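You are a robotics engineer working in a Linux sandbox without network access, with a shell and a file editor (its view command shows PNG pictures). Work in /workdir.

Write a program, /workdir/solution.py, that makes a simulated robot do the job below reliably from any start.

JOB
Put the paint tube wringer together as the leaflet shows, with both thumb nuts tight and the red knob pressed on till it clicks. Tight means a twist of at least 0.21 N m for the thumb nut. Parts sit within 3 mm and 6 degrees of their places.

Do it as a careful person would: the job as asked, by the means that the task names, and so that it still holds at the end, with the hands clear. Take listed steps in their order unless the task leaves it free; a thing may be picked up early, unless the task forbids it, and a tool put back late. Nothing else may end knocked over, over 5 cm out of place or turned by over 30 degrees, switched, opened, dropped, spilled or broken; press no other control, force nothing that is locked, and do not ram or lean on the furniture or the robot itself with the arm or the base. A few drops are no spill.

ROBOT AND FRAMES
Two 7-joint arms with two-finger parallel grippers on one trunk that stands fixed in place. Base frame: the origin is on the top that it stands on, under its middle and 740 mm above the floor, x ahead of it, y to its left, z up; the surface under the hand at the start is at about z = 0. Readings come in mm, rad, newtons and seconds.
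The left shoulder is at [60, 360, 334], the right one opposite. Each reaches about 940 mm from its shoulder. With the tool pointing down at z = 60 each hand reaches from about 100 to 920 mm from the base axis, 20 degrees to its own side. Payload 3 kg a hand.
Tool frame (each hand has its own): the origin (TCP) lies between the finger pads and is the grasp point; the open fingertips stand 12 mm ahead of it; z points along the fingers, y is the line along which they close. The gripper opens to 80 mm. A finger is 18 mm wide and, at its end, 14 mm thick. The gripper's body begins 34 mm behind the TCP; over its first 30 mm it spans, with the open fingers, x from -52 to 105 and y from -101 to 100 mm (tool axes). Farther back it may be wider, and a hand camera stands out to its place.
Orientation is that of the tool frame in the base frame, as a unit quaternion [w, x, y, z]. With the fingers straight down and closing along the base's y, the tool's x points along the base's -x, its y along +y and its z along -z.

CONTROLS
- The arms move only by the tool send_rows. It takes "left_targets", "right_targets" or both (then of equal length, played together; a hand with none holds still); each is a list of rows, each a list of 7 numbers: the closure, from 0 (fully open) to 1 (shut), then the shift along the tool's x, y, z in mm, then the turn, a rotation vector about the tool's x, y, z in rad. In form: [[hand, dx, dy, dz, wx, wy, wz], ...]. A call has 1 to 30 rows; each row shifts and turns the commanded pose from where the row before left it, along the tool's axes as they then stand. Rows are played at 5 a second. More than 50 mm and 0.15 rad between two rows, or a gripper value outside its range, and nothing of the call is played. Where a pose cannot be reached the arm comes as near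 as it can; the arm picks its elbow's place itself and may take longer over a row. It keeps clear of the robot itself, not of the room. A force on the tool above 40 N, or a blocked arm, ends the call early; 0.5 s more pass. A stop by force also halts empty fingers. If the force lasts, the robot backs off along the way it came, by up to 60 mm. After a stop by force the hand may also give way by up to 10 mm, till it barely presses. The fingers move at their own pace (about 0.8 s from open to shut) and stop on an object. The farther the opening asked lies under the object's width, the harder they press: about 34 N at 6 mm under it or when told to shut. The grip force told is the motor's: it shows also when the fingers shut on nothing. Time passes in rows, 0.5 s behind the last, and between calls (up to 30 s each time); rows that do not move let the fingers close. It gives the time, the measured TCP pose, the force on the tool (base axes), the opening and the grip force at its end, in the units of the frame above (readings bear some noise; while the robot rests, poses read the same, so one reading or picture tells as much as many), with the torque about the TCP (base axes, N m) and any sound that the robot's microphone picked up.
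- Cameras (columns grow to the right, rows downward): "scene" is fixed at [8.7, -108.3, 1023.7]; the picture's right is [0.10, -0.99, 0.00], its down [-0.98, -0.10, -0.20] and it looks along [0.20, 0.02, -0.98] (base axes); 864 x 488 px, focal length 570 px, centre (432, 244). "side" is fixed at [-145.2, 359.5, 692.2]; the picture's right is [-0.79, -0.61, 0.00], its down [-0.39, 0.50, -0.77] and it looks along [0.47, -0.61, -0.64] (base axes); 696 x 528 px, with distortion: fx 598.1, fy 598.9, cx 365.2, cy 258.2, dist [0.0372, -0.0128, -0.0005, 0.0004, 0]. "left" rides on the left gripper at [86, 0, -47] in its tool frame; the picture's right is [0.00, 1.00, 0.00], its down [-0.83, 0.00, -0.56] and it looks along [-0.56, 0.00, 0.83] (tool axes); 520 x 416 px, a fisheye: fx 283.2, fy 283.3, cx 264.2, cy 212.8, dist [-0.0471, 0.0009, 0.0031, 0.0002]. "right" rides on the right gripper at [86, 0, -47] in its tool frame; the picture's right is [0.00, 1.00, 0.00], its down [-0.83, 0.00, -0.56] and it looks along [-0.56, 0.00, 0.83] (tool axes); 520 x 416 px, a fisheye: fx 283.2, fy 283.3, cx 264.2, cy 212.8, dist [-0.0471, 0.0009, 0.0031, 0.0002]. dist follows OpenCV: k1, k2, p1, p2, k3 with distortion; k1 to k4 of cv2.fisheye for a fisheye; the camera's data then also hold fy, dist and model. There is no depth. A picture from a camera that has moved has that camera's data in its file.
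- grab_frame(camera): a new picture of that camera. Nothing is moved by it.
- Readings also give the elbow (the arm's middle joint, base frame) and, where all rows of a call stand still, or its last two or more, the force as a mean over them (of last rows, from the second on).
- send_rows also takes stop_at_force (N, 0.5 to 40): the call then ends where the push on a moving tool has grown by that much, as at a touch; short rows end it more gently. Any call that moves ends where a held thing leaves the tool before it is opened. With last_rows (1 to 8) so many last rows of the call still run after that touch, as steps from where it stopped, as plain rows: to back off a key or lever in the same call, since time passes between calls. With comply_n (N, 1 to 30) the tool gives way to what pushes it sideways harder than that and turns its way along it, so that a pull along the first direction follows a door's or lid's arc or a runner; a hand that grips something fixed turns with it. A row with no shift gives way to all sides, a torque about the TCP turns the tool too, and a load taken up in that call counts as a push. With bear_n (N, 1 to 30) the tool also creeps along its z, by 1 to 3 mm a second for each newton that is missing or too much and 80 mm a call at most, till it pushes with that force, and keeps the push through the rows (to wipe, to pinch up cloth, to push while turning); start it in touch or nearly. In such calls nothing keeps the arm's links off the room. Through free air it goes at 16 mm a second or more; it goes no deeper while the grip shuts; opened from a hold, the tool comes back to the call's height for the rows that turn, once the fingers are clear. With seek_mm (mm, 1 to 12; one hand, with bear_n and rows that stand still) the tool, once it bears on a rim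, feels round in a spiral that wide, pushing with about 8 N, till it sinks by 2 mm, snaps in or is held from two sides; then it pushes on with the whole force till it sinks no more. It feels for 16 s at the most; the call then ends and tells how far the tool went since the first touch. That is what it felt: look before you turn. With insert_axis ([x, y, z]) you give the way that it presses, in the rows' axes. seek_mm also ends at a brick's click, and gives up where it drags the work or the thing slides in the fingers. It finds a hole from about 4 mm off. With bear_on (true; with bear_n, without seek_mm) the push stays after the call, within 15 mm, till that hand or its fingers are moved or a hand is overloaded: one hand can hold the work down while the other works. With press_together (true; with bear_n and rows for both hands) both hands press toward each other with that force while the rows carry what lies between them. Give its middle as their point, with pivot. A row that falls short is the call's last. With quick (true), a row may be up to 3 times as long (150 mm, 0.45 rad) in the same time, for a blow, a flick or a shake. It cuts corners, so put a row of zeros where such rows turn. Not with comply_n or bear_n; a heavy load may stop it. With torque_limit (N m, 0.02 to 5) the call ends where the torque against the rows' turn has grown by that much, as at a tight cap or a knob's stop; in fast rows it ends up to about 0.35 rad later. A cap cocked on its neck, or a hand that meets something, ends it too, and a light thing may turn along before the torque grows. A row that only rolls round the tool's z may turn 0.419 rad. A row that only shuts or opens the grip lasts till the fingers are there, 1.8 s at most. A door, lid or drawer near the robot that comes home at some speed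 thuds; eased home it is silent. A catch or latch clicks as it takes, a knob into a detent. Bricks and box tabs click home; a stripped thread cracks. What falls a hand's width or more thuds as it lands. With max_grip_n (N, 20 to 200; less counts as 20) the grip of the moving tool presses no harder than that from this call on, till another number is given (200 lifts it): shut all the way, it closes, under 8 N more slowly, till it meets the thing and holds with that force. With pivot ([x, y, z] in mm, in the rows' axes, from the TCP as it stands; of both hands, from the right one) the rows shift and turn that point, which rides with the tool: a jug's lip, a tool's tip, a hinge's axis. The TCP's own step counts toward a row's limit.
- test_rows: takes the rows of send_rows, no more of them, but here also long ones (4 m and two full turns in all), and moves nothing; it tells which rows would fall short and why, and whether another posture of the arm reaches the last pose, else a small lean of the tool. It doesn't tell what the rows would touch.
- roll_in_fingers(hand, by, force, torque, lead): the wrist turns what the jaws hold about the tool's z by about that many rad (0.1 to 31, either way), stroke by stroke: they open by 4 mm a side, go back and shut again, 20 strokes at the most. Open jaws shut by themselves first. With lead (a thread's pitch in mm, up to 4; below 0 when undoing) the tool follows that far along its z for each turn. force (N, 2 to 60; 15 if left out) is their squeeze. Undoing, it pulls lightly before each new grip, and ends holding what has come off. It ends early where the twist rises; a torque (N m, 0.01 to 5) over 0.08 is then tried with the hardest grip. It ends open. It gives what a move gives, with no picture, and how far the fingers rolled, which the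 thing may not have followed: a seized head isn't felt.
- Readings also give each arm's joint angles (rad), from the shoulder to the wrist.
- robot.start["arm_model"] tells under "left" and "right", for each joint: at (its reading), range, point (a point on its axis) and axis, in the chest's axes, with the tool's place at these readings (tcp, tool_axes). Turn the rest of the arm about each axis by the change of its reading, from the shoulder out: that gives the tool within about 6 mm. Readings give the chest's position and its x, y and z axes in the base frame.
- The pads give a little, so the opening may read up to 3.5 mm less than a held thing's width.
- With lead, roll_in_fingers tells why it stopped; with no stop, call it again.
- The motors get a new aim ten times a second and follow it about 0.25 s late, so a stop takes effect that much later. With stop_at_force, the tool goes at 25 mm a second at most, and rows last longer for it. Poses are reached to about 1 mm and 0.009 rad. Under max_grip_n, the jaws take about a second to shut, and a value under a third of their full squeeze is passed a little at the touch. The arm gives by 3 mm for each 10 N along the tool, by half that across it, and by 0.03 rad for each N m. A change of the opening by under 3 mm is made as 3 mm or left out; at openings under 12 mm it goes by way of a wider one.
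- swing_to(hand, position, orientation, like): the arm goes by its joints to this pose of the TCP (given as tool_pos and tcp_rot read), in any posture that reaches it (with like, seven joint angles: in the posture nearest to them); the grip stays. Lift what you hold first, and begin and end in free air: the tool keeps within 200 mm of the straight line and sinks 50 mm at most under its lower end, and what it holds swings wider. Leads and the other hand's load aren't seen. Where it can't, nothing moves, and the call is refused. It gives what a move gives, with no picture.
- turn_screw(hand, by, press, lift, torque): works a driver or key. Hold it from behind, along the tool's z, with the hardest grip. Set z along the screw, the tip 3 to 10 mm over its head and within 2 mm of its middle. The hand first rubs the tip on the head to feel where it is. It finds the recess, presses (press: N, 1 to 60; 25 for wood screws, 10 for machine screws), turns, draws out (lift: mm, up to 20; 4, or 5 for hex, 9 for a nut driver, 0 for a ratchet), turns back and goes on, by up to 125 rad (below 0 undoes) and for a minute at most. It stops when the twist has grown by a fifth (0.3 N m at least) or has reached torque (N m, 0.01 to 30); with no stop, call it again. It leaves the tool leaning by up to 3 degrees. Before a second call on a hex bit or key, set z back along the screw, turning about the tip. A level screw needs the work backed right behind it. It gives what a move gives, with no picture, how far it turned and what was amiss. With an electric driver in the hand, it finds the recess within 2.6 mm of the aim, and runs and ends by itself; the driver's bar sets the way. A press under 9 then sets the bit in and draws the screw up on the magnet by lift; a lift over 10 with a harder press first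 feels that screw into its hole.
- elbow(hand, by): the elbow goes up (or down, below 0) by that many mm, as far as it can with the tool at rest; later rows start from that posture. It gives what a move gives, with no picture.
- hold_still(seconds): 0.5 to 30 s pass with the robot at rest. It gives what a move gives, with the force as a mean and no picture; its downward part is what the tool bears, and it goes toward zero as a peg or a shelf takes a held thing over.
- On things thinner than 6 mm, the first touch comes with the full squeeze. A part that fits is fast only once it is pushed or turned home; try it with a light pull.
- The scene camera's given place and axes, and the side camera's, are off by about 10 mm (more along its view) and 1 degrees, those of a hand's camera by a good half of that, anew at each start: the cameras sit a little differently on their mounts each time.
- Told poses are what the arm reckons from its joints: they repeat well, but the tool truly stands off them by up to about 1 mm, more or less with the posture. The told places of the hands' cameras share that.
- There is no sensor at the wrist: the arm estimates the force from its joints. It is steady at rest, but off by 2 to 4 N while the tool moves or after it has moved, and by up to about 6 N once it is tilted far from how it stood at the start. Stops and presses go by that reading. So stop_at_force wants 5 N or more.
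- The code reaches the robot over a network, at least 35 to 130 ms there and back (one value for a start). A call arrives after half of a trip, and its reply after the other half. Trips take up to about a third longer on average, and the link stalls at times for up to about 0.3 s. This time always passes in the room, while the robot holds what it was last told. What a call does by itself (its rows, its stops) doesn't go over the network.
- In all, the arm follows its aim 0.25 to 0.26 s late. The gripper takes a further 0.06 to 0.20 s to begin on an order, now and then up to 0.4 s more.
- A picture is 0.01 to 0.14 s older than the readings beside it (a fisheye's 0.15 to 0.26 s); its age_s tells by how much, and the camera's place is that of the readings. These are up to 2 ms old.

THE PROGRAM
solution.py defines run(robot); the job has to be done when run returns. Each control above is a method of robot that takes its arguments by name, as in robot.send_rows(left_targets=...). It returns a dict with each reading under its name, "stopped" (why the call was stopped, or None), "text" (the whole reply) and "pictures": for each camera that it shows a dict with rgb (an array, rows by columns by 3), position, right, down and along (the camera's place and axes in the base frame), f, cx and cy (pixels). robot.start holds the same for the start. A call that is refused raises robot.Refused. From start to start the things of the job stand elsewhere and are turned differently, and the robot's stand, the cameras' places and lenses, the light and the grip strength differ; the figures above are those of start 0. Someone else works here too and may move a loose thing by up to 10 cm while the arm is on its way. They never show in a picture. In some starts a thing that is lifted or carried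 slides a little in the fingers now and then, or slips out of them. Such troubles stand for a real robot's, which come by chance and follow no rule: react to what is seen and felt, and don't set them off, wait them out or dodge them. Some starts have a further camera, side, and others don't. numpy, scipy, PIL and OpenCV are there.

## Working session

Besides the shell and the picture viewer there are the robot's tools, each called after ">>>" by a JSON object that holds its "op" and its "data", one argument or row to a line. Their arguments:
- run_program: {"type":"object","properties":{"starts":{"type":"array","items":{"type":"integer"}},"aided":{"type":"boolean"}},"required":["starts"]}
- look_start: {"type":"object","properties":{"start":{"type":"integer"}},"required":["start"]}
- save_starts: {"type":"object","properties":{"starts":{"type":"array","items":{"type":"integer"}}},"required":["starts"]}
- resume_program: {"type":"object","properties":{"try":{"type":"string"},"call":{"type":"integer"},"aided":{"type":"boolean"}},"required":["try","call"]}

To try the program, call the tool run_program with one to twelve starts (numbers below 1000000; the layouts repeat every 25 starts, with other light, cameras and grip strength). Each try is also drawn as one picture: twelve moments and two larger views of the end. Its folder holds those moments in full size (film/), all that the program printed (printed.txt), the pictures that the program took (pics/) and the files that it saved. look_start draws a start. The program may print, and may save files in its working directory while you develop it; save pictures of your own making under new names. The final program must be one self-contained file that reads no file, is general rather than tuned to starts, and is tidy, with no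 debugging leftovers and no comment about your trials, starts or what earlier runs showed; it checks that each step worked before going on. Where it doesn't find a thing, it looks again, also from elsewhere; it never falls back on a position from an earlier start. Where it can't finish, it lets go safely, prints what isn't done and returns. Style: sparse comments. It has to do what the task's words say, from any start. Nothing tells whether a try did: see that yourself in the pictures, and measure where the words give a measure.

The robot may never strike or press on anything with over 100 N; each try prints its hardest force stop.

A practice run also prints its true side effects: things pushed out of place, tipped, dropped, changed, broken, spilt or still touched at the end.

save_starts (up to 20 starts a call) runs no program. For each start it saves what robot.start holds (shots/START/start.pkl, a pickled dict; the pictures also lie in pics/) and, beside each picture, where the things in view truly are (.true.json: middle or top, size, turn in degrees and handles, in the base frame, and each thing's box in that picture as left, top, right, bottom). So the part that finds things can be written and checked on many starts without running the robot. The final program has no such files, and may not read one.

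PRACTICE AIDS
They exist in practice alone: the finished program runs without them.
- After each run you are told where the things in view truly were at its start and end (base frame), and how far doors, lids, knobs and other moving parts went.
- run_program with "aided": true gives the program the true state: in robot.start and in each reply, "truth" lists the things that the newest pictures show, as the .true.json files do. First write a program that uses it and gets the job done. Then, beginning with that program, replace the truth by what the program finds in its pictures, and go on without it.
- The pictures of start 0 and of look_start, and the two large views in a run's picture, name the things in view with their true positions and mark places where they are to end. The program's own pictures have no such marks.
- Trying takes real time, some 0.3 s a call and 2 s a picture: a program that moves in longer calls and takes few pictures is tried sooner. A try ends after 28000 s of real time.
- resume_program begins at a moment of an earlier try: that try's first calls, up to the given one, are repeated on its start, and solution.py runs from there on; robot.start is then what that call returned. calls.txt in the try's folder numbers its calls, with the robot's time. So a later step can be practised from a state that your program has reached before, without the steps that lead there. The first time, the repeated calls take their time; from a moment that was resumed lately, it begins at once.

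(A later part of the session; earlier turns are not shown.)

>>> {"op": "run_program", "data": {
  "starts": [27,28,29,30,33,39,40,42,44,45,47,48],
  "aided": true
}}

```text
start 27: the program ran to its end; ended at 1554 s after 708 calls; force stops 0; side effects: none; picture: runs/042_start27/film.png
truly, at the start (base frame, mm): long axle roller middle [147.0, -140.0, 24.0], turned -4.0 degrees; short axle roller middle [92.0, -127.0, 24.0], turned -4.0 degrees; brass pressure block middle [300.0, -120.0, 9.0], turned -53.0 degrees; brass pressure block middle [300.0, -489.0, 9.0], turned -82.0 degrees; bridge plate middle [375.0, -446.0, 4.0], turned -103.0 degrees; tube guide middle [377.0, -605.0, 8.0], turned -170.0 degrees; thumb nut middle [370.0, -285.0, 8.0], turned -160.0 degrees; thumb nut middle [257.0, -341.0, 8.0], turned -86.0 degrees; red hand knob middle [342.0, -42.0, 29.0], turned 91.0 degrees; wringer leaflet middle [546.0, -292.0, 133.0], turned -85.0 degrees; wheel chock middle [342.0, -29.0, 12.0], turned -89.0 degrees
truly, at the end (base frame, mm): long axle roller middle [310.0, -259.0, 44.0], turned 0.0 degrees; short axle roller middle [311.0, -250.0, 68.0], turned 0.0 degrees; brass pressure block middle [310.0, -205.0, 81.0], turned -90.0 degrees; brass pressure block middle [310.0, -295.0, 81.0], turned -90.0 degrees; bridge plate middle [310.0, -249.0, 95.0], turned -90.0 degrees; tube guide middle [267.0, -250.0, 58.0], turned 90.0 degrees; thumb nut middle [293.0, -295.0, 106.0], turned 66.0 degrees; thumb nut middle [327.0, -205.0, 106.0], turned -97.0 degrees; red hand knob middle [311.0, -316.0, 44.0], turned -180.0 degrees; pink mold half middle [306.0, 508.0, 13.0], turned -87.0 degrees; mold board middle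 [310.0, 680.0, 45.0], turned -90.0 degrees; blue mold half middle [216.0, 508.0, 10.0], turned -87.0 degrees; pressure plate middle [399.0, 455.0, 5.0], turned -92.0 degrees; wooden wedge middle [255.0, 428.0, 8.0], turned -87.0 degrees
the right arm was stopped: stopped (right hand): the held thing left the tool; the command
the brass block slipped out of the fingers; looking again
the brass block may not lie as it was put down; looking again
the brass block is not between the fingers; looking again
the right arm was stopped: stopped (right hand): the held thing left the tool; the command
The wringer is put together.

start 28: the program ran to its end; ended at 972 s after 449 calls; force stops 0; side effects: none; picture: runs/042_start28/film.png
truly, at the start (base frame, mm): long axle roller middle [265.0, -81.0, 24.0], turned 13.0 degrees; short axle roller middle [208.0, -84.0, 24.0], turned 13.0 degrees; brass pressure block middle [126.0, -226.0, 9.0], turned 28.0 degrees; brass pressure block middle [191.0, -490.0, 9.0], turned -132.0 degrees; bridge plate middle [334.0, -407.0, 4.0], turned -100.0 degrees; tube guide middle [398.0, -283.0, 8.0], turned 71.0 degrees; thumb nut middle [454.0, -533.0, 8.0], turned -48.0 degrees; thumb nut middle [362.0, -671.0, 8.0], turned -37.0 degrees; red hand knob middle [374.0, -51.0, 29.0], turned 96.0 degrees; wringer leaflet middle [572.0, -220.0, 133.0], turned -82.0 degrees; wheel chock middle [373.0, -38.0, 12.0], turned -84.0 degrees
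truly, at the end (base frame, mm): long axle roller middle [310.0, -259.0, 44.0], turned 0.0 degrees; short axle roller middle [310.0, -250.0, 67.0], turned 0.0 degrees; brass pressure block middle [310.0, -295.0, 81.0], turned 90.0 degrees; brass pressure block middle [310.0, -205.0, 81.0], turned -90.0 degrees; bridge plate middle [311.0, -250.0, 95.0], turned -90.0 degrees; tube guide middle [268.0, -250.0, 58.0], turned -90.0 degrees; thumb nut middle [327.0, -205.0, 106.0], turned -84.0 degrees; thumb nut middle [293.0, -295.0, 106.0], turned 93.0 degrees; red hand knob middle [310.0, -316.0, 44.0], turned 178.0 degrees; pink mold half middle [306.0, 508.0, 13.0], turned -87.0 degrees; pressure plate middle [399.0, 455.0, 5.0], turned -92.0 degrees; wooden wedge middle [255.0, 428.0, 8.0], turned -87.0 degrees
The wringer is put together.

start 29: the program ran to its end; ended at 1203 s after 557 calls; force stops 0; side effects: none; picture: runs/042_start29/film.png
truly, at the start (base frame, mm): long axle roller middle [196.0, -173.0, 24.0], turned 33.0 degrees; short axle roller middle [144.0, -196.0, 24.0], turned 33.0 degrees; brass pressure block middle [391.0, -554.0, 9.0], turned 71.0 degrees; brass pressure block middle [49.0, -524.0, 9.0], turned -97.0 degrees; bridge plate middle [245.0, -569.0, 4.0], turned -128.0 degrees; tube guide middle [75.0, -760.0, 8.0], turned -52.0 degrees; thumb nut middle [219.0, -699.0, 8.0], turned 62.0 degrees; thumb nut middle [82.0, -634.0, 8.0], turned 104.0 degrees; red hand knob middle [403.0, -140.0, 29.0], turned 81.0 degrees; wheel chock middle [405.0, -127.0, 12.0], turned -99.0 degrees
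truly, at the end (base frame, mm): long axle roller middle [310.0, -359.0, 44.0], turned 0.0 degrees; short axle roller middle [311.0, -350.0, 68.0], turned -180.0 degrees; brass pressure block middle [310.0, -305.0, 81.0], turned 90.0 degrees; bridge plate middle [311.0, -349.0, 95.0], turned -90.0 degrees; tube guide middle [267.0, -350.0, 58.0], turned 90.0 degrees; thumb nut middle [327.0, -305.0, 106.0], turned -154.0 degrees; thumb nut middle [293.0, -395.0, 106.0], turned 170.0 degrees; red hand knob middle [311.0, -416.0, 44.0], turned 180.0 degrees; mold board middle [310.0, 580.0, 45.0], turned -90.0 degrees; wringer leaflet middle [544.0, -453.0, 133.0], turned -92.0 degrees; pink mold half middle [306.0, 408.0, 13.0], turned -87.0 degrees
the thumb nut is not between the fingers; looking again
The wringer is put together.

start 30: the program ran to its end; ended at 1162 s after 495 calls; force stops 0; side effects: none; picture: runs/042_start30/film.png
truly, at the start (base frame, mm): long axle roller middle [167.0, -148.0, 24.0], turned 1.0 degrees; short axle roller middle [111.0, -139.0, 24.0], turned 1.0 degrees; brass pressure block middle [289.0, -156.0, 9.0], turned 51.0 degrees; brass pressure block middle [305.0, -661.0, 9.0], turned 64.0 degrees; bridge plate middle [249.0, -398.0, 4.0], turned -66.0 degrees; tube guide middle [213.0, -538.0, 8.0], turned 113.0 degrees; thumb nut middle [358.0, -339.0, 8.0], turned 123.0 degrees; thumb nut middle [330.0, -539.0, 8.0], turned 169.0 degrees; red hand knob middle [341.0, -25.0, 29.0], turned 63.0 degrees; wheel chock middle [346.0, -13.0, 12.0], turned -117.0 degrees; wringer leaflet middle [557.0, -312.0, 133.0], turned -94.0 degrees
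truly, at the end (base frame, mm): long axle roller middle [310.0, -259.0, 44.0], turned 0.0 degrees; short axle roller middle [310.0, -250.0, 67.0], turned 0.0 degrees; brass pressure block middle [310.0, -295.0, 81.0], turned 90.0 degrees; brass pressure block middle [310.0, -205.0, 81.0], turned 90.0 degrees; bridge plate middle [310.0, -249.0, 95.0], turned -90.0 degrees; tube guide middle [267.0, -249.0, 58.0], turned -90.0 degrees; thumb nut middle [293.0, -295.0, 106.0], turned -46.0 degrees; thumb nut middle [327.0, -205.0, 106.0], turned -157.0 degrees; red hand knob middle [310.0, -316.0, 44.0], turned 0.0 degrees; pink mold half middle [306.0, 508.0, 13.0], turned -87.0 degrees; pressure plate middle [399.0, 455.0, 5.0], turned -92.0 degrees; wooden wedge middle [255.0, 428.0, 8.0], turned -87.0 degrees
the brass block is not between the fingers; looking again
The wringer is put together.

start 33: the program ran to its end; ended at 1269 s after 608 calls; force stops 0; side effects: none; picture: runs/042_start33/film.png
truly, at the start (base frame, mm): long axle roller middle [241.0, -11.0, 24.0], turned 30.0 degrees; short axle roller middle [188.0, -32.0, 24.0], turned 30.0 degrees; brass pressure block middle [247.0, -372.0, 9.0], turned -83.0 degrees; brass pressure block middle [247.0, -157.0, 9.0], turned -2.0 degrees; bridge plate middle [210.0, -471.0, 4.0], turned -96.0 degrees; tube guide middle [401.0, -280.0, 8.0], turned 178.0 degrees; thumb nut middle [142.0, -223.0, 8.0], turned -171.0 degrees; thumb nut middle [199.0, -648.0, 8.0], turned 152.0 degrees; red hand knob middle [362.0, -133.0, 29.0], turned 100.0 degrees; wringer leaflet middle [588.0, -313.0, 133.0], turned -87.0 degrees; wheel chock middle [360.0, -120.0, 12.0], turned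 -80.0 degrees
truly, at the end (base frame, mm): long axle roller middle [310.0, -259.0, 44.0], turned 0.0 degrees; short axle roller middle [310.0, -250.0, 68.0], turned 180.0 degrees; brass pressure block middle [310.0, -295.0, 81.0], turned 90.0 degrees; brass pressure block middle [310.0, -205.0, 81.0], turned -90.0 degrees; bridge plate middle [310.0, -249.0, 95.0], turned -90.0 degrees; tube guide middle [267.0, -250.0, 58.0], turned 90.0 degrees; thumb nut middle [293.0, -295.0, 106.0], turned 91.0 degrees; thumb nut middle [327.0, -205.0, 106.0], turned -121.0 degrees; red hand knob middle [310.0, -316.0, 44.0], turned 179.0 degrees; pink mold half middle [306.0, 508.0, 13.0], turned -87.0 degrees; mold board middle [310.0, 680.0, 45.0], turned -90.0 degrees; blue mold half middle [216.0, 508.0, 10.0], turned -87.0 degrees; pressure plate middle [399.0, 455.0, 5.0], turned -92.0 degrees; wooden wedge middle [255.0, 428.0, 8.0], turned -87.0 degrees
the red knob may not lie as it was put down; looking again
The wringer is put together.

start 39: the program ran to its end; ended at 1061 s after 496 calls; force stops 0; side effects: none; picture: runs/042_start39/film.png
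truly, at the start (base frame, mm): long axle roller middle [231.0, -30.0, 24.0], turned -3.0 degrees; short axle roller middle [176.0, -17.0, 24.0], turned -3.0 degrees; brass pressure block middle [386.0, -154.0, 9.0], turned 172.0 degrees; brass pressure block middle [210.0, -393.0, 9.0], turned -121.0 degrees; bridge plate middle [394.0, -438.0, 4.0], turned -89.0 degrees; tube guide middle [191.0, -232.0, 8.0], turned -49.0 degrees; thumb nut middle [303.0, -506.0, 8.0], turned 160.0 degrees; thumb nut middle [309.0, -584.0, 8.0], turned 51.0 degrees; red hand knob middle [415.0, -44.0, 29.0], turned 60.0 degrees; wheel chock middle [421.0, -33.0, 12.0], turned -120.0 degrees; wringer leaflet middle [587.0, -339.0, 133.0], turned -84.0 degrees
truly, at the end (base frame, mm): long axle roller middle [310.0, -259.0, 44.0], turned 0.0 degrees; short axle roller middle [310.0, -250.0, 67.0], turned 0.0 degrees; brass pressure block middle [310.0, -295.0, 81.0], turned -90.0 degrees; brass pressure block middle [310.0, -205.0, 81.0], turned 90.0 degrees; bridge plate middle [310.0, -250.0, 95.0], turned -89.0 degrees; tube guide middle [267.0, -250.0, 58.0], turned -90.0 degrees; thumb nut middle [293.0, -295.0, 106.0], turned 155.0 degrees; thumb nut middle [327.0, -205.0, 106.0], turned 102.0 degrees; red hand knob middle [310.0, -316.0, 44.0], turned 179.0 degrees; pink mold half middle [306.0, 508.0, 13.0], turned -87.0 degrees; blue mold half middle [216.0, 508.0, 10.0], turned -87.0 degrees; pressure plate middle [399.0, 455.0, 5.0], turned -92.0 degrees; wooden wedge middle [255.0, 428.0, 8.0], turned -87.0 degrees
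The wringer is put together.

start 40: the program ran to its end; ended at 1211 s after 568 calls; force stops 0; side effects: none; picture: runs/042_start40/film.png
truly, at the start (base frame, mm): long axle roller middle [203.0, -142.0, 24.0], turned -16.0 degrees; short axle roller middle [152.0, -117.0, 24.0], turned -16.0 degrees; brass pressure block middle [285.0, -173.0, 9.0], turned -144.0 degrees; brass pressure block middle [333.0, -247.0, 9.0], turned 77.0 degrees; bridge plate middle [223.0, -537.0, 4.0], turned -87.0 degrees; tube guide middle [308.0, -507.0, 8.0], turned -63.0 degrees; thumb nut middle [408.0, -472.0, 8.0], turned -20.0 degrees; thumb nut middle [253.0, -765.0, 8.0], turned -23.0 degrees; red hand knob middle [426.0, -199.0, 29.0], turned 80.0 degrees; wringer leaflet middle [582.0, -260.0, 133.0], turned -90.0 degrees; wheel chock middle [428.0, -186.0, 12.0], turned -100.0 degrees
truly, at the end (base frame, mm): long axle roller middle [310.0, -359.0, 44.0], turned 0.0 degrees; short axle roller middle [310.0, -350.0, 68.0], turned -180.0 degrees; brass pressure block middle [310.0, -305.0, 81.0], turned 90.0 degrees; brass pressure block middle [310.0, -395.0, 81.0], turned 90.0 degrees; bridge plate middle [310.0, -349.0, 95.0], turned -90.0 degrees; tube guide middle [268.0, -350.0, 58.0], turned -90.0 degrees; thumb nut middle [327.0, -305.0, 106.0], turned 70.0 degrees; thumb nut middle [293.0, -395.0, 106.0], turned 78.0 degrees; red hand knob middle [310.0, -416.0, 44.0], turned 180.0 degrees; mold board middle [310.0, 580.0, 45.0], turned -90.0 degrees; pink mold half middle [306.0, 408.0, 13.0], turned -87.0 degrees
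The wringer is put together.

start 42: the program ran to its end; ended at 1456 s after 643 calls; force stops 0; side effects: none; picture: runs/042_start42/film.png
truly, at the start (base frame, mm): long axle roller middle [206.0, -178.0, 24.0], turned -29.0 degrees; short axle roller middle [161.0, -143.0, 24.0], turned -29.0 degrees; brass pressure block middle [266.0, -592.0, 9.0], turned -161.0 degrees; brass pressure block middle [228.0, -268.0, 9.0], turned 7.0 degrees; bridge plate middle [386.0, -579.0, 4.0], turned -95.0 degrees; tube guide middle [396.0, -432.0, 8.0], turned -122.0 degrees; thumb nut middle [169.0, -596.0, 8.0], turned 57.0 degrees; thumb nut middle [171.0, -464.0, 8.0], turned -62.0 degrees; red hand knob middle [399.0, -220.0, 29.0], turned 128.0 degrees; wringer leaflet middle [581.0, -421.0, 133.0], turned -81.0 degrees; wheel chock middle [391.0, -210.0, 12.0], turned -52.0 degrees
truly, at the end (base frame, mm): long axle roller middle [310.0, -359.0, 44.0], turned 0.0 degrees; short axle roller middle [310.0, -350.0, 68.0], turned -180.0 degrees; brass pressure block middle [310.0, -305.0, 81.0], turned 90.0 degrees; brass pressure block middle [310.0, -395.0, 81.0], turned 90.0 degrees; bridge plate middle [310.0, -350.0, 95.0], turned 90.0 degrees; tube guide middle [267.0, -350.0, 58.0], turned -90.0 degrees; thumb nut middle [327.0, -305.0, 106.0], turned 80.0 degrees; thumb nut middle [293.0, -395.0, 106.0], turned -143.0 degrees; red hand knob middle [310.0, -416.0, 44.0], turned 179.0 degrees; mold board middle [310.0, 580.0, 45.0], turned -90.0 degrees; pink mold half middle [306.0, 408.0, 13.0], turned -87.0 degrees
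the thumb nut came off its stud; looking again
The wringer is put together.

start 44: the program ran to its end; ended at 1102 s after 524 calls; force stops 0; side effects: none; picture: runs/042_start44/film.png
truly, at the start (base frame, mm): long axle roller middle [238.0, -126.0, 24.0], turned 11.0 degrees; short axle roller middle [181.0, -128.0, 24.0], turned 11.0 degrees; brass pressure block middle [129.0, -228.0, 9.0], turned 160.0 degrees; brass pressure block middle [305.0, -443.0, 9.0], turned -149.0 degrees; bridge plate middle [192.0, -578.0, 4.0], turned -78.0 degrees; tube guide middle [488.0, -591.0, 8.0], turned 15.0 degrees; thumb nut middle [61.0, -721.0, 8.0], turned -77.0 degrees; thumb nut middle [334.0, -587.0, 8.0], turned -77.0 degrees; red hand knob middle [330.0, -188.0, 29.0], turned 108.0 degrees; wringer leaflet middle [555.0, -300.0, 133.0], turned -76.0 degrees; wheel chock middle [326.0, -176.0, 12.0], turned -72.0 degrees
truly, at the end (base frame, mm): long axle roller middle [310.0, -359.0, 44.0], turned 0.0 degrees; short axle roller middle [310.0, -350.0, 67.0], turned 0.0 degrees; brass pressure block middle [310.0, -395.0, 81.0], turned -90.0 degrees; brass pressure block middle [310.0, -305.0, 81.0], turned -90.0 degrees; bridge plate middle [311.0, -350.0, 95.0], turned 90.0 degrees; tube guide middle [267.0, -349.0, 58.0], turned -90.0 degrees; thumb nut middle [293.0, -395.0, 106.0], turned 103.0 degrees; thumb nut middle [327.0, -305.0, 106.0], turned 123.0 degrees; red hand knob middle [310.0, -416.0, 44.0], turned 180.0 degrees; mold board middle [310.0, 580.0, 45.0], turned -90.0 degrees; pink mold half middle [306.0, 408.0, 13.0], turned -87.0 degrees
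the right hand met something on its way; looking again
The wringer is put together.

start 45: the program ran to its end; ended at 982 s after 438 calls; force stops 0; side effects: none; picture: runs/042_start45/film.png
truly, at the start (base frame, mm): long axle roller middle [133.0, -167.0, 24.0], turned -27.0 degrees; short axle roller middle [87.0, -133.0, 24.0], turned -27.0 degrees; brass pressure block middle [239.0, -562.0, 9.0], turned -129.0 degrees; brass pressure block middle [282.0, -523.0, 9.0], turned 65.0 degrees; bridge plate middle [316.0, -434.0, 4.0], turned -82.0 degrees; tube guide middle [420.0, -252.0, 8.0], turned -94.0 degrees; thumb nut middle [160.0, -561.0, 8.0], turned -29.0 degrees; thumb nut middle [117.0, -624.0, 8.0], turned -155.0 degrees; red hand knob middle [263.0, -11.0, 29.0], turned 76.0 degrees; wringer leaflet middle [594.0, -209.0, 133.0], turned -99.0 degrees
truly, at the end (base frame, mm): long axle roller middle [310.0, -259.0, 44.0], turned 1.0 degrees; short axle roller middle [311.0, -250.0, 68.0], turned 0.0 degrees; brass pressure block middle [310.0, -295.0, 81.0], turned -90.0 degrees; brass pressure block middle [310.0, -205.0, 81.0], turned 90.0 degrees; bridge plate middle [310.0, -251.0, 95.0], turned 90.0 degrees; tube guide middle [267.0, -249.0, 58.0], turned -90.0 degrees; thumb nut middle [293.0, -295.0, 106.0], turned 25.0 degrees; thumb nut middle [327.0, -205.0, 106.0], turned 22.0 degrees; red hand knob middle [311.0, -316.0, 44.0], turned -180.0 degrees; pink mold half middle [306.0, 508.0, 13.0], turned -87.0 degrees; mold board middle [310.0, 680.0, 45.0], turned -90.0 degrees; blue mold half middle [216.0, 508.0, 10.0], turned -87.0 degrees; pressure plate middle [399.0, 455.0, 5.0], turned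 -92.0 degrees; wooden wedge middle [255.0, 428.0, 8.0], turned -87.0 degrees
The wringer is put together.

start 47: the program ran to its end; ended at 1630 s after 810 calls; force stops 0; side effects: none; picture: runs/042_start47/film.png
truly, at the start (base frame, mm): long axle roller middle [160.0, 2.0, 24.0], turned -14.0 degrees; short axle roller middle [108.0, 25.0, 24.0], turned -14.0 degrees; brass pressure block middle [373.0, -172.0, 9.0], turned 132.0 degrees; brass pressure block middle [232.0, -427.0, 9.0], turned 57.0 degrees; bridge plate middle [324.0, -364.0, 4.0], turned -98.0 degrees; tube guide middle [156.0, -179.0, 8.0], turned -11.0 degrees; thumb nut middle [249.0, -258.0, 8.0], turned -111.0 degrees; thumb nut middle [408.0, -424.0, 8.0], turned 165.0 degrees; red hand knob middle [394.0, -70.0, 29.0], turned 93.0 degrees; wringer leaflet middle [579.0, -152.0, 133.0], turned -96.0 degrees; wheel chock middle [393.0, -57.0, 12.0], turned -87.0 degrees
truly, at the end (base frame, mm): long axle roller middle [310.0, -159.0, 44.0], turned 1.0 degrees; short axle roller middle [310.0, -150.0, 67.0], turned -180.0 degrees; brass pressure block middle [310.0, -195.0, 81.0], turned 90.0 degrees; brass pressure block middle [310.0, -105.0, 81.0], turned 90.0 degrees; bridge plate middle [311.0, -150.0, 95.0], turned 90.0 degrees; tube guide middle [267.0, -149.0, 58.0], turned 90.0 degrees; thumb nut middle [293.0, -195.0, 106.0], turned -154.0 degrees; thumb nut middle [327.0, -105.0, 106.0], turned -80.0 degrees; red hand knob middle [311.0, -216.0, 44.0], turned 1.0 degrees; pink mold half middle [306.0, 608.0, 13.0], turned -87.0 degrees; wooden wedge middle [255.0, 528.0, 8.0], turned -87.0 degrees; blue mold half middle [216.0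, 608.0, 10.0], turned -87.0 degrees; pressure plate middle [399.0, 555.0, 5.0], turned -92.0 degrees; wooden wedge middle [255.0, 484.0, 8.0], turned -94.0 degrees
the bridge plate is not where it was; looking again
the bridge plate slipped out of the fingers; looking again
the right arm was stopped: stopped (right hand): the held thing left the tool; the command
the thumb nut slipped out of the fingers; looking again
the thumb nut may not lie as it was put down; looking again
the thumb nut may not lie as it was put down; looking again
The wringer is put together.

start 48: the program ran to its end; ended at 1037 s after 480 calls; force stops 0; side effects: none; picture: runs/042_start48/film.png
truly, at the start (base frame, mm): long axle roller middle [242.0, -111.0, 24.0], turned 13.0 degrees; short axle roller middle [185.0, -114.0, 24.0], turned 13.0 degrees; brass pressure block middle [253.0, -659.0, 9.0], turned 178.0 degrees; brass pressure block middle [208.0, -534.0, 9.0], turned 160.0 degrees; bridge plate middle [351.0, -525.0, 4.0], turned -121.0 degrees; tube guide middle [255.0, -778.0, 8.0], turned -76.0 degrees; thumb nut middle [334.0, -646.0, 8.0], turned 33.0 degrees; thumb nut middle [184.0, -485.0, 8.0], turned 57.0 degrees; red hand knob middle [341.0, -156.0, 29.0], turned 97.0 degrees; wheel chock middle [339.0, -143.0, 12.0], turned -83.0 degrees; wringer leaflet middle [583.0, -302.0, 133.0], turned -93.0 degrees; roller cradle middle [213.0, -108.0, 14.0], turned -77.0 degrees
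truly, at the end (base frame, mm): long axle roller middle [310.0, -359.0, 44.0], turned 0.0 degrees; short axle roller middle [310.0, -349.0, 68.0], turned 180.0 degrees; brass pressure block middle [310.0, -305.0, 81.0], turned 90.0 degrees; brass pressure block middle [310.0, -395.0, 81.0], turned -90.0 degrees; bridge plate middle [311.0, -349.0, 95.0], turned -90.0 degrees; tube guide middle [267.0, -349.0, 58.0], turned 90.0 degrees; thumb nut middle [327.0, -305.0, 106.0], turned -63.0 degrees; thumb nut middle [293.0, -395.0, 106.0], turned 130.0 degrees; red hand knob middle [310.0, -416.0, 44.0], turned 180.0 degrees; mold board middle [310.0, 580.0, 45.0], turned -90.0 degrees; pink mold half middle [306.0, 408.0, 13.0], turned -87.0 degrees
The wringer is put together.
```

```bash
cd /workdir; ls -d runs/042*; grep -n -B6 -A8 'came off' runs/042_start42/out.txt | cut -c1-260; echo ------; grep -n -B6 -A6 'met something' runs/042_start44/out.txt | cut -c1-260; echo -----; for s in 27 29 30; do grep -n -B4 'not between' runs/042_start$s/out.txt | cut -c1-220; done
```

```text
runs/042_start27
runs/042_start28
runs/042_start29
runs/042_start30
runs/042_start33
runs/042_start39
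runs/042_start40
runs/042_start42
runs/042_start44
runs/042_start45
runs/042_start47
runs/042_start48
67-  roll: {'by': 31, 'lead': 1.0, 'torque': 0.25} 117.9 0.035 the arm has no room for the strokes
68-  roll: {'by': 31, 'lead': 1.0, 'torque': 0.25} 117.3 0.035 the arm has no room for the strokes
69-  roll: {'by': 31, 'lead': 1.0, 'torque': 0.25} 115.5 0.0 the grip shut on nothing
70-  roll: {'by': 31, 'lead': 1.0, 'torque': 0.25} 117.5 0.0 the jaws are shut, and hold nothing
71-  roll: {'by': 31, 'lead': 1.0, 'torque': 0.25} 117.5 0.0 the jaws are shut, and hold nothing
72-  roll: {'by': 31, 'lead': 1.0, 'torque': 0.25} 117.5 0.0 the jaws are shut, and hold nothing
73:the thumb nut came off its stud; looking again
74-[recover call 333] #43   seated: 0.00 0 [0. 0. 0.] 0.0
75-#44 #45 #46   seated: 0.88 3 [-0.1  0.3  0.4] 0.4
76-#47 #48 #49 #50 #51 #52 #53 left camera fitted, share 0.69 0 [-0.546  2.805 -9.384 -0.004 -0.001  0.001] [ 310.3 -349.9   -0.1] -0.33
77-thumb nut left direct 8.9 at 899.2
78-#54   above: 0.74 [ 1.    0.01  0.05  0.   -0.    0.  ]
79-#55   down: 0.67 [-0.85 -0.46  0.76  0.   -0.    0.  ]
80-  roll: {'by': 31, 'lead': 1.0, 'torque': 0.25} 112.8 4.869 the twist at the wrist rose to the torque asked for
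81-  roll: {'by': 1.2, 'force': 60, 'torque': 0.42} 114.6 0.017 the twist at the wrist rose to the torque asked for
------
40-#30   in hand: 0.97/0.95 [ 0.  -0.1  0. ] [0.1 0.2 0.1]  frame: 0.68 [-1.  -0.4  0.5]
41-#31   in hand: 0.96/0.95 [ 0.2 -0.2  0.2] [0.6 0.8 0.1]  frame: 0.70 [-0.9 -0.2  0.4]
42-  in: False [-0.1  0.2 -0.7] [ 1.8  0.8 -1.4]
43-#32   seated: 0.87 1 [-0.  -0.2 -0.4] 1.5
44-[step 4 call 234 cpu 52] bridge plate right shift 14.8 at 358.8
45-#33   above: 0.93 [ 0.04  0.66  0.09  0.   -0.    0.  ]
46:the right hand met something on its way; looking again
47-[recover call 250] #34 #35 #36   gone: bridge plate 0.0
48-bridge plate [(0.97, 259.0, -631.0)]
49-bridge plate right shift 14.2 at 404.9
50-#37   above: 0.98 [-0.41  0.15 -0.02  0.    0.   -0.  ]
51-#38   down: 0.96 [ 0.09 -0.02 -0.1   0.    0.   -0.  ]
52-#39   in hand: 0.95/0.96 [-0.   0.7  0.1] [-0.2  0.  -0.2]  put down [ 0.7  0.2 -1. ] [ 300. -721.    0.]
-----
53-#43 #44 #45   examined [0.84, 0.63, 0.57, 0.58, 0.44, 0.65]
54-brass block right direct 5.1 at 520.0
55-#46   above: 0.90 [ 0.29  0.27  0.02 -0.   -0.    0.  ]
56-#47   down: 0.08 [-0.6   0.07 -0.5  -0.   -0.    0.01]
57:the brass block is not between the fingers; looking again
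59-#48   seated: 0.78 1 [0.7 0.3 0.5] 0.5
60-[step 5 call 343 cpu 64] thumb nut right direct 8.0 at 496.2
61-#49   above: 0.81 [ 0.63  1.48 -0.02  0.   -0.    0.  ]
62-#50   down: 0.18 [-0.58 -0.62  0.74  0.   -0.   -0.  ]
63:the thumb nut is not between the fingers; looking again
30-#22   seated: 0.89 1 [-0.4  0.9  0.7] 2.2
31-[step 2 call 134 cpu 48] brass block right direct 4.5 at 233.9
32-#23   above: 0.81 [ 1.21  0.62  0.03  0.   -0.   -0.01]
33-#24   down: 0.05 [-0.65  0.57 -0.94  0.   -0.   -0.  ]
34:the brass block is not between the fingers; looking again
```

View /workdir/runs/042_start29/film.png

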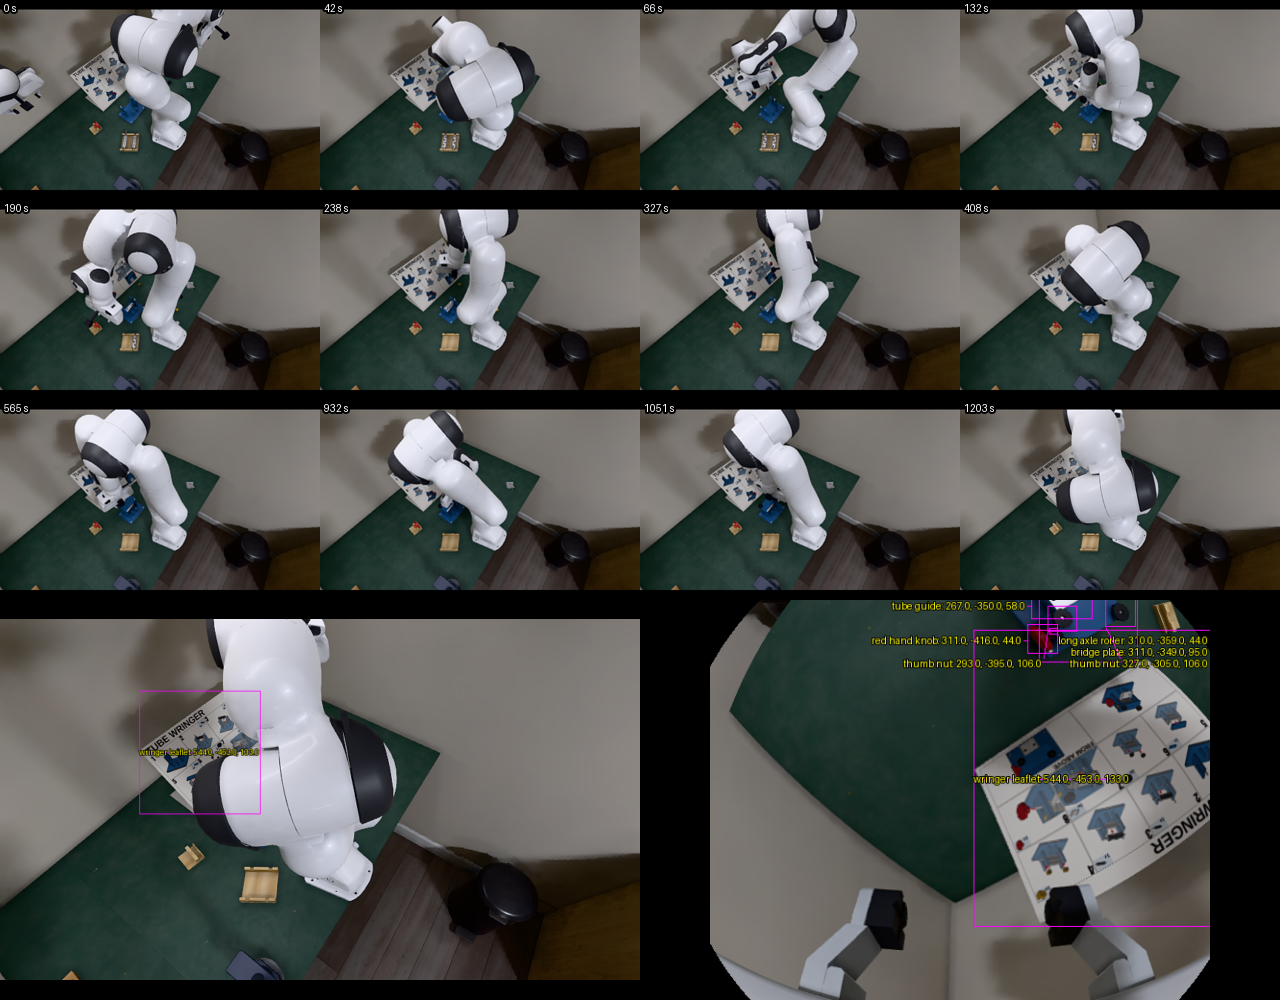

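```bash
cd /workdir && sed -n 52,92p runs/042_start42/out.txt | cut -c1-220; grep -n 'roll_in_fingers' -A1 runs/042_start42/log.txt | head -40 | cut -c1-700; grep -l 'no room for' runs/*/out.txt; grep -h 'seated' runs/042_start29/out.txt
```

```text
R #36   in hand: 0.95/0.95 [-0.5 -0.3 -0. ] [-0.1 -0.3  0.2]  frame: 0.73 [-0.1 -0.1  0.4]
#37   in hand: 0.93/0.94 [-0.5 -0.3  0. ] [-0.1 -0.3  0.2]  frame: 0.71 [0.3 0.1 0.8]
  in: True [-0.2  0.2 -0.1] [-0.1 -0.4  0.2]
#38   seated: 0.89 1 [-0.   0.   0.5] 0.2
[step 5 call 280 cpu 56] thumb nut right direct 9.0 at 417.2
#39   above: 0.82 [ 0.22 -0.81 -0.02  0.   -0.    0.  ]
#40   down: 0.42 [ 0.18  0.07  0.11  0.   -0.   -0.  ]
#41   in hand: 0.82/0.83 [-0.5  0.1  0. ] [ 0.2 -0.4  0. ]  frame: 0.66 [-0.1  0.   0.1]
#42   in hand: 0.83/0.83 [-0.8  0.3  0.2] [ 0.3 -0.6  0. ]  frame: 0.69 [-0.4 -0.1  0.2]
  touch: [-0.3  0.5 10.2] [0.7 1.  0. ]
  seek: [-0.5  1.2  5.9] stopped in row 10 (right hand): it sank and bears again, or is held from two sides; the commanded pose is now the measured one
  roll: {'by': 31, 'lead': 1.0, 'torque': 0.25} 119.0 8.709 None
  roll: {'by': 31, 'lead': 1.0, 'torque': 0.25} 113.8 15.359 None
  roll: {'by': 31, 'lead': 1.0, 'torque': 0.25} 115.2 6.615 None
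  roll: {'by': 31, 'lead': 1.0, 'torque': 0.25} 116.4 3.491 None
  roll: {'by': 31, 'lead': 1.0, 'torque': 0.25} 117.9 0.035 the arm has no room for the strokes
  roll: {'by': 31, 'lead': 1.0, 'torque': 0.25} 117.3 0.035 the arm has no room for the strokes
  roll: {'by': 31, 'lead': 1.0, 'torque': 0.25} 115.5 0.0 the grip shut on nothing
  roll: {'by': 31, 'lead': 1.0, 'torque': 0.25} 117.5 0.0 the jaws are shut, and hold nothing
  roll: {'by': 31, 'lead': 1.0, 'torque': 0.25} 117.5 0.0 the jaws are shut, and hold nothing
  roll: {'by': 31, 'lead': 1.0, 'torque': 0.25} 117.5 0.0 the jaws are shut, and hold nothing
the thumb nut came off its stud; looking again
[recover call 333] #43   seated: 0.00 0 [0. 0. 0.] 0.0
#44 #45 #46   seated: 0.88 3 [-0.1  0.3  0.4] 0.4
#47 #48 #49 #50 #51 #52 #53 left camera fitted, share 0.69 0 [-0.546  2.805 -9.384 -0.004 -0.001  0.001] [ 310.3 -349.9   -0.1] -0.33
thumb nut left direct 8.9 at 899.2
#54   above: 0.74 [ 1.    0.01  0.05  0.   -0.    0.  ]
#55   down: 0.67 [-0.85 -0.46  0.76  0.   -0.    0.  ]
  roll: {'by': 31, 'lead': 1.0, 'torque': 0.25} 112.8 4.869 the twist at the wrist rose to the torque asked for
  roll: {'by': 1.2, 'force': 60, 'torque': 0.42} 114.6 0.017 the twist at the wrist rose to the torque asked for
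[step 6 call 410 cpu 63] thumb nut right shift 13.2 at 981.2
#56   above: 0.77 [ 0.1  -0.24  0.   -0.    0.    0.  ]
#57   down: 0.54 [-0.56 -0.03  0.96 -0.    0.    0.  ]
#58   in hand: 0.88/0.88 [-0.5  0.2  0.2] [-0.3 -0.3  0.1]  put down [0.5 0.2 0.4] [ 300. -542.    0.]
#59   lies: 0.79 [ 0.44 -0.2  -0.03 -0.    0.   -0.  ]
thumb nut right direct 7.8 at 1024.2
#60   above: 0.81 [ 0.53  0.05 -0.01 -0.    0.   -0.  ]
#61   down: 0.66 [ 0.19  0.17  0.33  0.    0.   -0.  ]
#62   in hand: 0.85/0.85 [-0.5 -0.2 -0.2] [ 0.1 -0.5 -0. ]  frame: 0.73 [0.2 0.  0.3]
#63   in hand: 0.84/0.85 [-0.8 -0.1  0.2] [ 0.1 -0.8 -0. ]  frame: 0.71 [0.1 0.1 0.4]
  touch: [ 0.6 -0.7  9.6] [ 1.4 -0.6 -0.6]
628:313 roll_in_fingers {'hand': 'right', 'by': 31, 'lead': 1.0, 'torque': 0.25} 
629-    clock: 513.9 | right_tool_pos: [326.8, -303.8, 119.0] | right_tcp_rot: [0.005, 0.765, -0.643, 0.004] | right_wrist_force: [0.7, 0.2, -0.1] | right_mean force: [0.67, 0.2, -0.49] | right_moment: [-0.13, 0.12, 0.02] | right_gripper_width: 43.1 | right_finger_force: 0.0 | right_joint angles: [-0.419, 0.161, 0.714, 2.58, 2.878, -0.459, 1.925] | right_elbow: [184.0, -356.0, 636.0] | fingers rolled: 8.709 | strokes: 7
--
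632:315 roll_in_fingers {'hand': 'right', 'by': 31, 'lead': 1.0, 'torque': 0.25} 
633-    clock: 577.4 | right_tool_pos: [326.9, -304.5, 113.8] | right_tcp_rot: [0.005, 0.863, -0.505, -0.002] | right_wrist_force: [-0.8, 0.6, 0.0] | right_mean force: [-0.92, 0.7, -0.89] | right_moment: [-0.1, -0.15, 0.01] | right_gripper_width: 43.9 | right_finger_force: 0.1 | right_joint angles: [-0.386, 0.176, 0.672, 2.578, 2.876, -0.449, 1.578] | right_elbow: [189.9, -356.9, 633.9] | fingers rolled: 15.359 | strokes: 6
--
636:317 roll_in_fingers {'hand': 'right', 'by': 31, 'lead': 1.0, 'torque': 0.25} 
637-    clock: 640.1 | right_tool_pos: [327.0, -304.7, 115.2] | right_tcp_rot: [0.007, 0.765, -0.644, 0.001] | right_wrist_force: [0.6, -0.6, 0.1] | right_mean force: [0.53, -0.57, -0.04] | right_moment: [-0.05, 0.09, -0.07] | right_gripper_width: 43.6 | right_finger_force: 0.2 | right_joint angles: [-0.367, 0.173, 0.656, 2.576, 2.878, -0.454, 1.922] | right_elbow: [189.2, -355.0, 634.1] | fingers rolled: 6.615 | strokes: 7
--
640:319 roll_in_fingers {'hand': 'right', 'by': 31, 'lead': 1.0, 'torque': 0.25} 
641-    clock: 704.2 | right_tool_pos: [327.4, -307.8, 116.4] | right_tcp_rot: [0.007, 0.718, -0.696, 0.0] | right_wrist_force: [0.0, 1.0, -0.5] | right_mean force: [-0.13, 1.47, -0.44] | right_moment: [-0.17, -0.02, 0.0] | right_gripper_width: 43.3 | right_finger_force: 0.1 | right_joint angles: [-0.407, 0.173, 0.684, 2.574, 2.878, -0.459, 2.049] | right_elbow: [188.0, -358.2, 633.9] | fingers rolled: 3.491 | strokes: 8
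--
644:321 roll_in_fingers {'hand': 'right', 'by': 31, 'lead': 1.0, 'torque': 0.25} 
645-    clock: 740.1 | right_tool_pos: [327.4, -311.6, 117.9] | right_tcp_rot: [0.007, 0.711, -0.703, -0.001] | right_wrist_force: [-5.1, 7.0, -0.9] | right_moment: [-0.1, 0.16, 0.05] | right_gripper_width: 27.1 | right_finger_force: 21.3 | right_joint angles: [-0.449, 0.169, 0.71, 2.576, 2.882, -0.464, 2.047] | right_elbow: [187.0, -360.9, 634.9] | fingers rolled: 0.035 | strokes: 5 | stopped: the arm has no room for the strokes
--
648:323 roll_in_fingers {'hand': 'right', 'by': 31, 'lead': 1.0, 'torque': 0.25} 
649-    clock: 776.6 | right_tool_pos: [327.0, -319.8, 117.3] | right_tcp_rot: [-0.005, -0.703, 0.711, 0.002] | right_wrist_force: [-1.8, 1.9, 0.5] | right_moment: [-0.12, 0.18, 0.06] | right_gripper_width: 24.5 | right_finger_force: 18.6 | right_joint angles: [-0.511, 0.168, 0.742, 2.585, 2.88, -0.459, 2.044] | right_elbow: [186.0, -367.0, 635.1] | fingers rolled: 0.035 | strokes: 5 | stopped: the arm has no room for the strokes
--
652:325 roll_in_fingers {'hand': 'right', 'by': 31, 'lead': 1.0, 'torque': 0.25} 
653-    clock: 793.8 | right_tool_pos: [333.3, -327.0, 115.5] | right_tcp_rot: [0.002, 0.798, -0.603, 0.001] | right_wrist_force: [0.6, -0.2, 0.1] | right_mean force: [0.95, -0.89, 0.45] | right_moment: [-0.1, 0.2, 0.14] | right_gripper_width: 0.0 | right_finger_force: 26.6 | right_joint angles: [-0.592, 0.188, 0.81, 2.58, 2.817, -0.454, 1.798] | right_elbow: [189.0, -374.9, 634.1] | fingers rolled: 0.0 | strokes: 0 | stopped: the grip shut on nothing
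--
656:327 roll_in_fingers {'hand': 'right', 'by': 31, 'lead': 1.0, 'torque': 0.25} 
657-    clock: 796.9 | right_tool_pos: [333.4, -327.0, 117.5] | right_tcp_rot: [0.002, 0.798, -0.603, 0.001] | right_wrist_force: [-0.1, 0.9, -0.4] | right_mean force: [-0.05, 0.87, -0.43] | right_moment: [-0.11, 0.0, 0.13] | right_gripper_width: 0.0 | right_finger_force: 26.5 | right_joint angles: [-0.6, 0.183, 0.817, 2.578, 2.827, -0.457, 1.785] | right_elbow: [186.9, -374.0, 634.0] | fingers rolled: 0.0 | strokes: 0 | stopped: the jaws are shut, and hold nothing
--
660:329 roll_in_fingers {'hand': 'right', 'by': 31, 'lead': 1.0, 'torque': 0.25} 
661-    clock: 800.0 | right_tool_pos: [333.4, -327.0, 117.5] | right_tcp_rot: [0.002, 0.798, -0.603, 0.001] | right_wrist_force: [-0.1, 0.9, -0.5] | right_mean force: [-0.07, 0.91, -0.45] | right_moment: [-0.11, 0.0, 0.12] | right_gripper_width: 0.0 | right_finger_force: 26.6 | right_joint angles: [-0.6, 0.183, 0.817, 2.578, 2.827, -0.459, 1.785] | right_elbow: [186.9, -374.0, 634.0] | fingers rolled: 0.0 | strokes: 0 | stopped: the jaws are shut, and hold nothing
--
664:331 roll_in_fingers {'hand': 'right', 'by': 31, 'lead': 1.0, 'torque': 0.25} 
665-    clock: 803.2 | right_tool_pos: [333.4, -327.0, 117.5] | right_tcp_rot: [0.002, 0.798, -0.603, 0.001] | right_wrist_force: [0.0, 1.0, -0.4] | right_mean force: [-0.07, 0.9, -0.44] | right_moment: [-0.13, 0.0, 0.12] | right_gripper_width: 0.0 | right_finger_force: 26.7 | right_joint angles: [-0.6, 0.183, 0.817, 2.578, 2.827, -0.459, 1.785] | right_elbow: [186.9, -374.0, 634.0] | fingers rolled: 0.0 | strokes: 0 | stopped: the jaws are shut, and hold nothing
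--
816:407 roll_in_fingers {'hand': 'left', 'by': 31, 'lead': 1.0, 'torque': 0.25} 
817-    clock: 944.4 | left_tool_pos: [327.4, -304.7, 112.8] | left_tcp_rot: [-0.005, 0.606, 0.795, 0.004] | left_wrist_force: [0.7, 1.1, 0.4] | left_mean force: [0.73, 1.13, 0.33] | left_moment: [-0.2, 0.08, 0.05] | left_gripper_width: 42.4 | left_finger_force: 0.1 | left_joint angles: [1.018, 0.796, 0.218, 1.47, -0.199, 0.909, -0.007] | left_elbow: [193.0, 111.2, 497.1] | fingers rolled: 4.869 | strokes: 4 | stopped: the twist at the wrist rose to the torque asked for
--
820:409 roll_in_fingers {'hand': 'left', 'by': 1.2, 'force': 60, 'torque': 0.42} 
821-    clock: 958.8 | left_tool_pos: [327.2, -304.7, 114.6] | left_tcp_rot: [-0.004, 0.681, 0.732, 0.004] | left_wrist_force: [0.6, 1.2, -0.6] | left_mean force: [0.69, 1.14, -0.65] | left_moment: [-0.14, 0.21, 0.03] | left_gripper_width: 42.0 | left_finger_force: 0.1 | left_joint angles: [0.99, 0.799, 0.255, 1.468, -0.234, 0.916, -0.182] | left_elbow: [198.0, 113.1, 497.0] | fingers rolled: 0.017 | strokes: 2 | stopped: the twist at the wrist rose to the torque asked for
--
948:473 roll_in_fingers {'hand': 'right', 'by': 31, 'lead': 1.0, 'torque': 0.25} 
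949-    clock: 1122.3 | right_tool_pos: [294.1, -394.8, 116.6] | right_tcp_rot: [-0.002, 0.727, -0.686, -0.005] | right_wrist_force: [0.9, -0.7, -0.1] | right_mean force: [-0.05, -0.67, -0.01] | right_moment: [0.0, 0.22, 0.07] | right_gripper_width: 43.9 | right_finger_force: 0.1 | right_joint angles: [1.902, -0.127, -1.97, 2.695, 2.871, -0.415, 1.691] | right_elbow: [155.0, -403.3, 642.9] | fingers rolled: 19.548 | strokes: 7
--
952:475 roll_in_fingers {'hand': 'right', 'by': 31, 'lead': 1.0, 'torque': 0.25} 
runs/029_start1/out.txt
runs/030_start7/out.txt
runs/034_start15/out.txt
runs/034_start22/out.txt
runs/038_start17/out.txt
runs/039_start17/out.txt
runs/041_start31/out.txt
runs/041_start37/out.txt
runs/041_start41/out.txt
runs/042_start29/out.txt
runs/042_start42/out.txt
#14   seated: 0.74 1 [0.  0.8 2.3] 9.3
#15 #16 #17   seated: 0.76 4 [ 0.3 -0.2 -0.3] 0.3
#22   seated: 0.82 1 [-0.2 -0.8  0.6] 1.5
#27   seated: 0.91 1 [ 0.2 -1.4  0.8] 4.2
#36   seated: 0.90 1 [-0.1  2.4  0.5] 6.7
#37 #38 #39   seated: 0.91 4 [-0.3  0.4  0.2] 1.1
#48   seated: 0.78 1 [0.7 0.3 0.5] 0.5
#66   seated: 0.00 0 [0. 0. 0.] 0.0
#67 #68 #69   seated: 0.88 3 [0.2 0.1 0.4] 1.0
```

```bash
cd /workdir && cat runs/04[12]*/out.txt runs/034*/out.txt | grep 'roll:' | sed -E 's/.*(by.: [0-9.]+).*torque.: ([0-9.]+)\} [0-9.]+ [-0-9.]+/\1 \2/' | sort | uniq -c | sort -rn
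```

```text
    149 by': 31 0.25 None
     68 by': 31 0.25 the twist at the wrist rose to the torque asked for
     47 by': 1.2 0.42 the twist at the wrist rose to the torque asked for
     21 by': 1.2 0.42 None
     20 by': 1.2 0.33 the twist at the wrist rose to the torque asked for
      9 by': 31 0.25 the arm has no room for the strokes
      3 by': 31 0.25 the jaws are shut, and hold nothing
      2 by': 31 0.25 the force on the tool passed its limit at 40 N (the readings are from after the stop); the commanded pose is now the measured one
      1 by': 31 0.25 the grip shut on nothing
      1 by': 1.2 0.33 None
      1 by': 1.2 0.27 the twist at the wrist rose to the torque asked for
```

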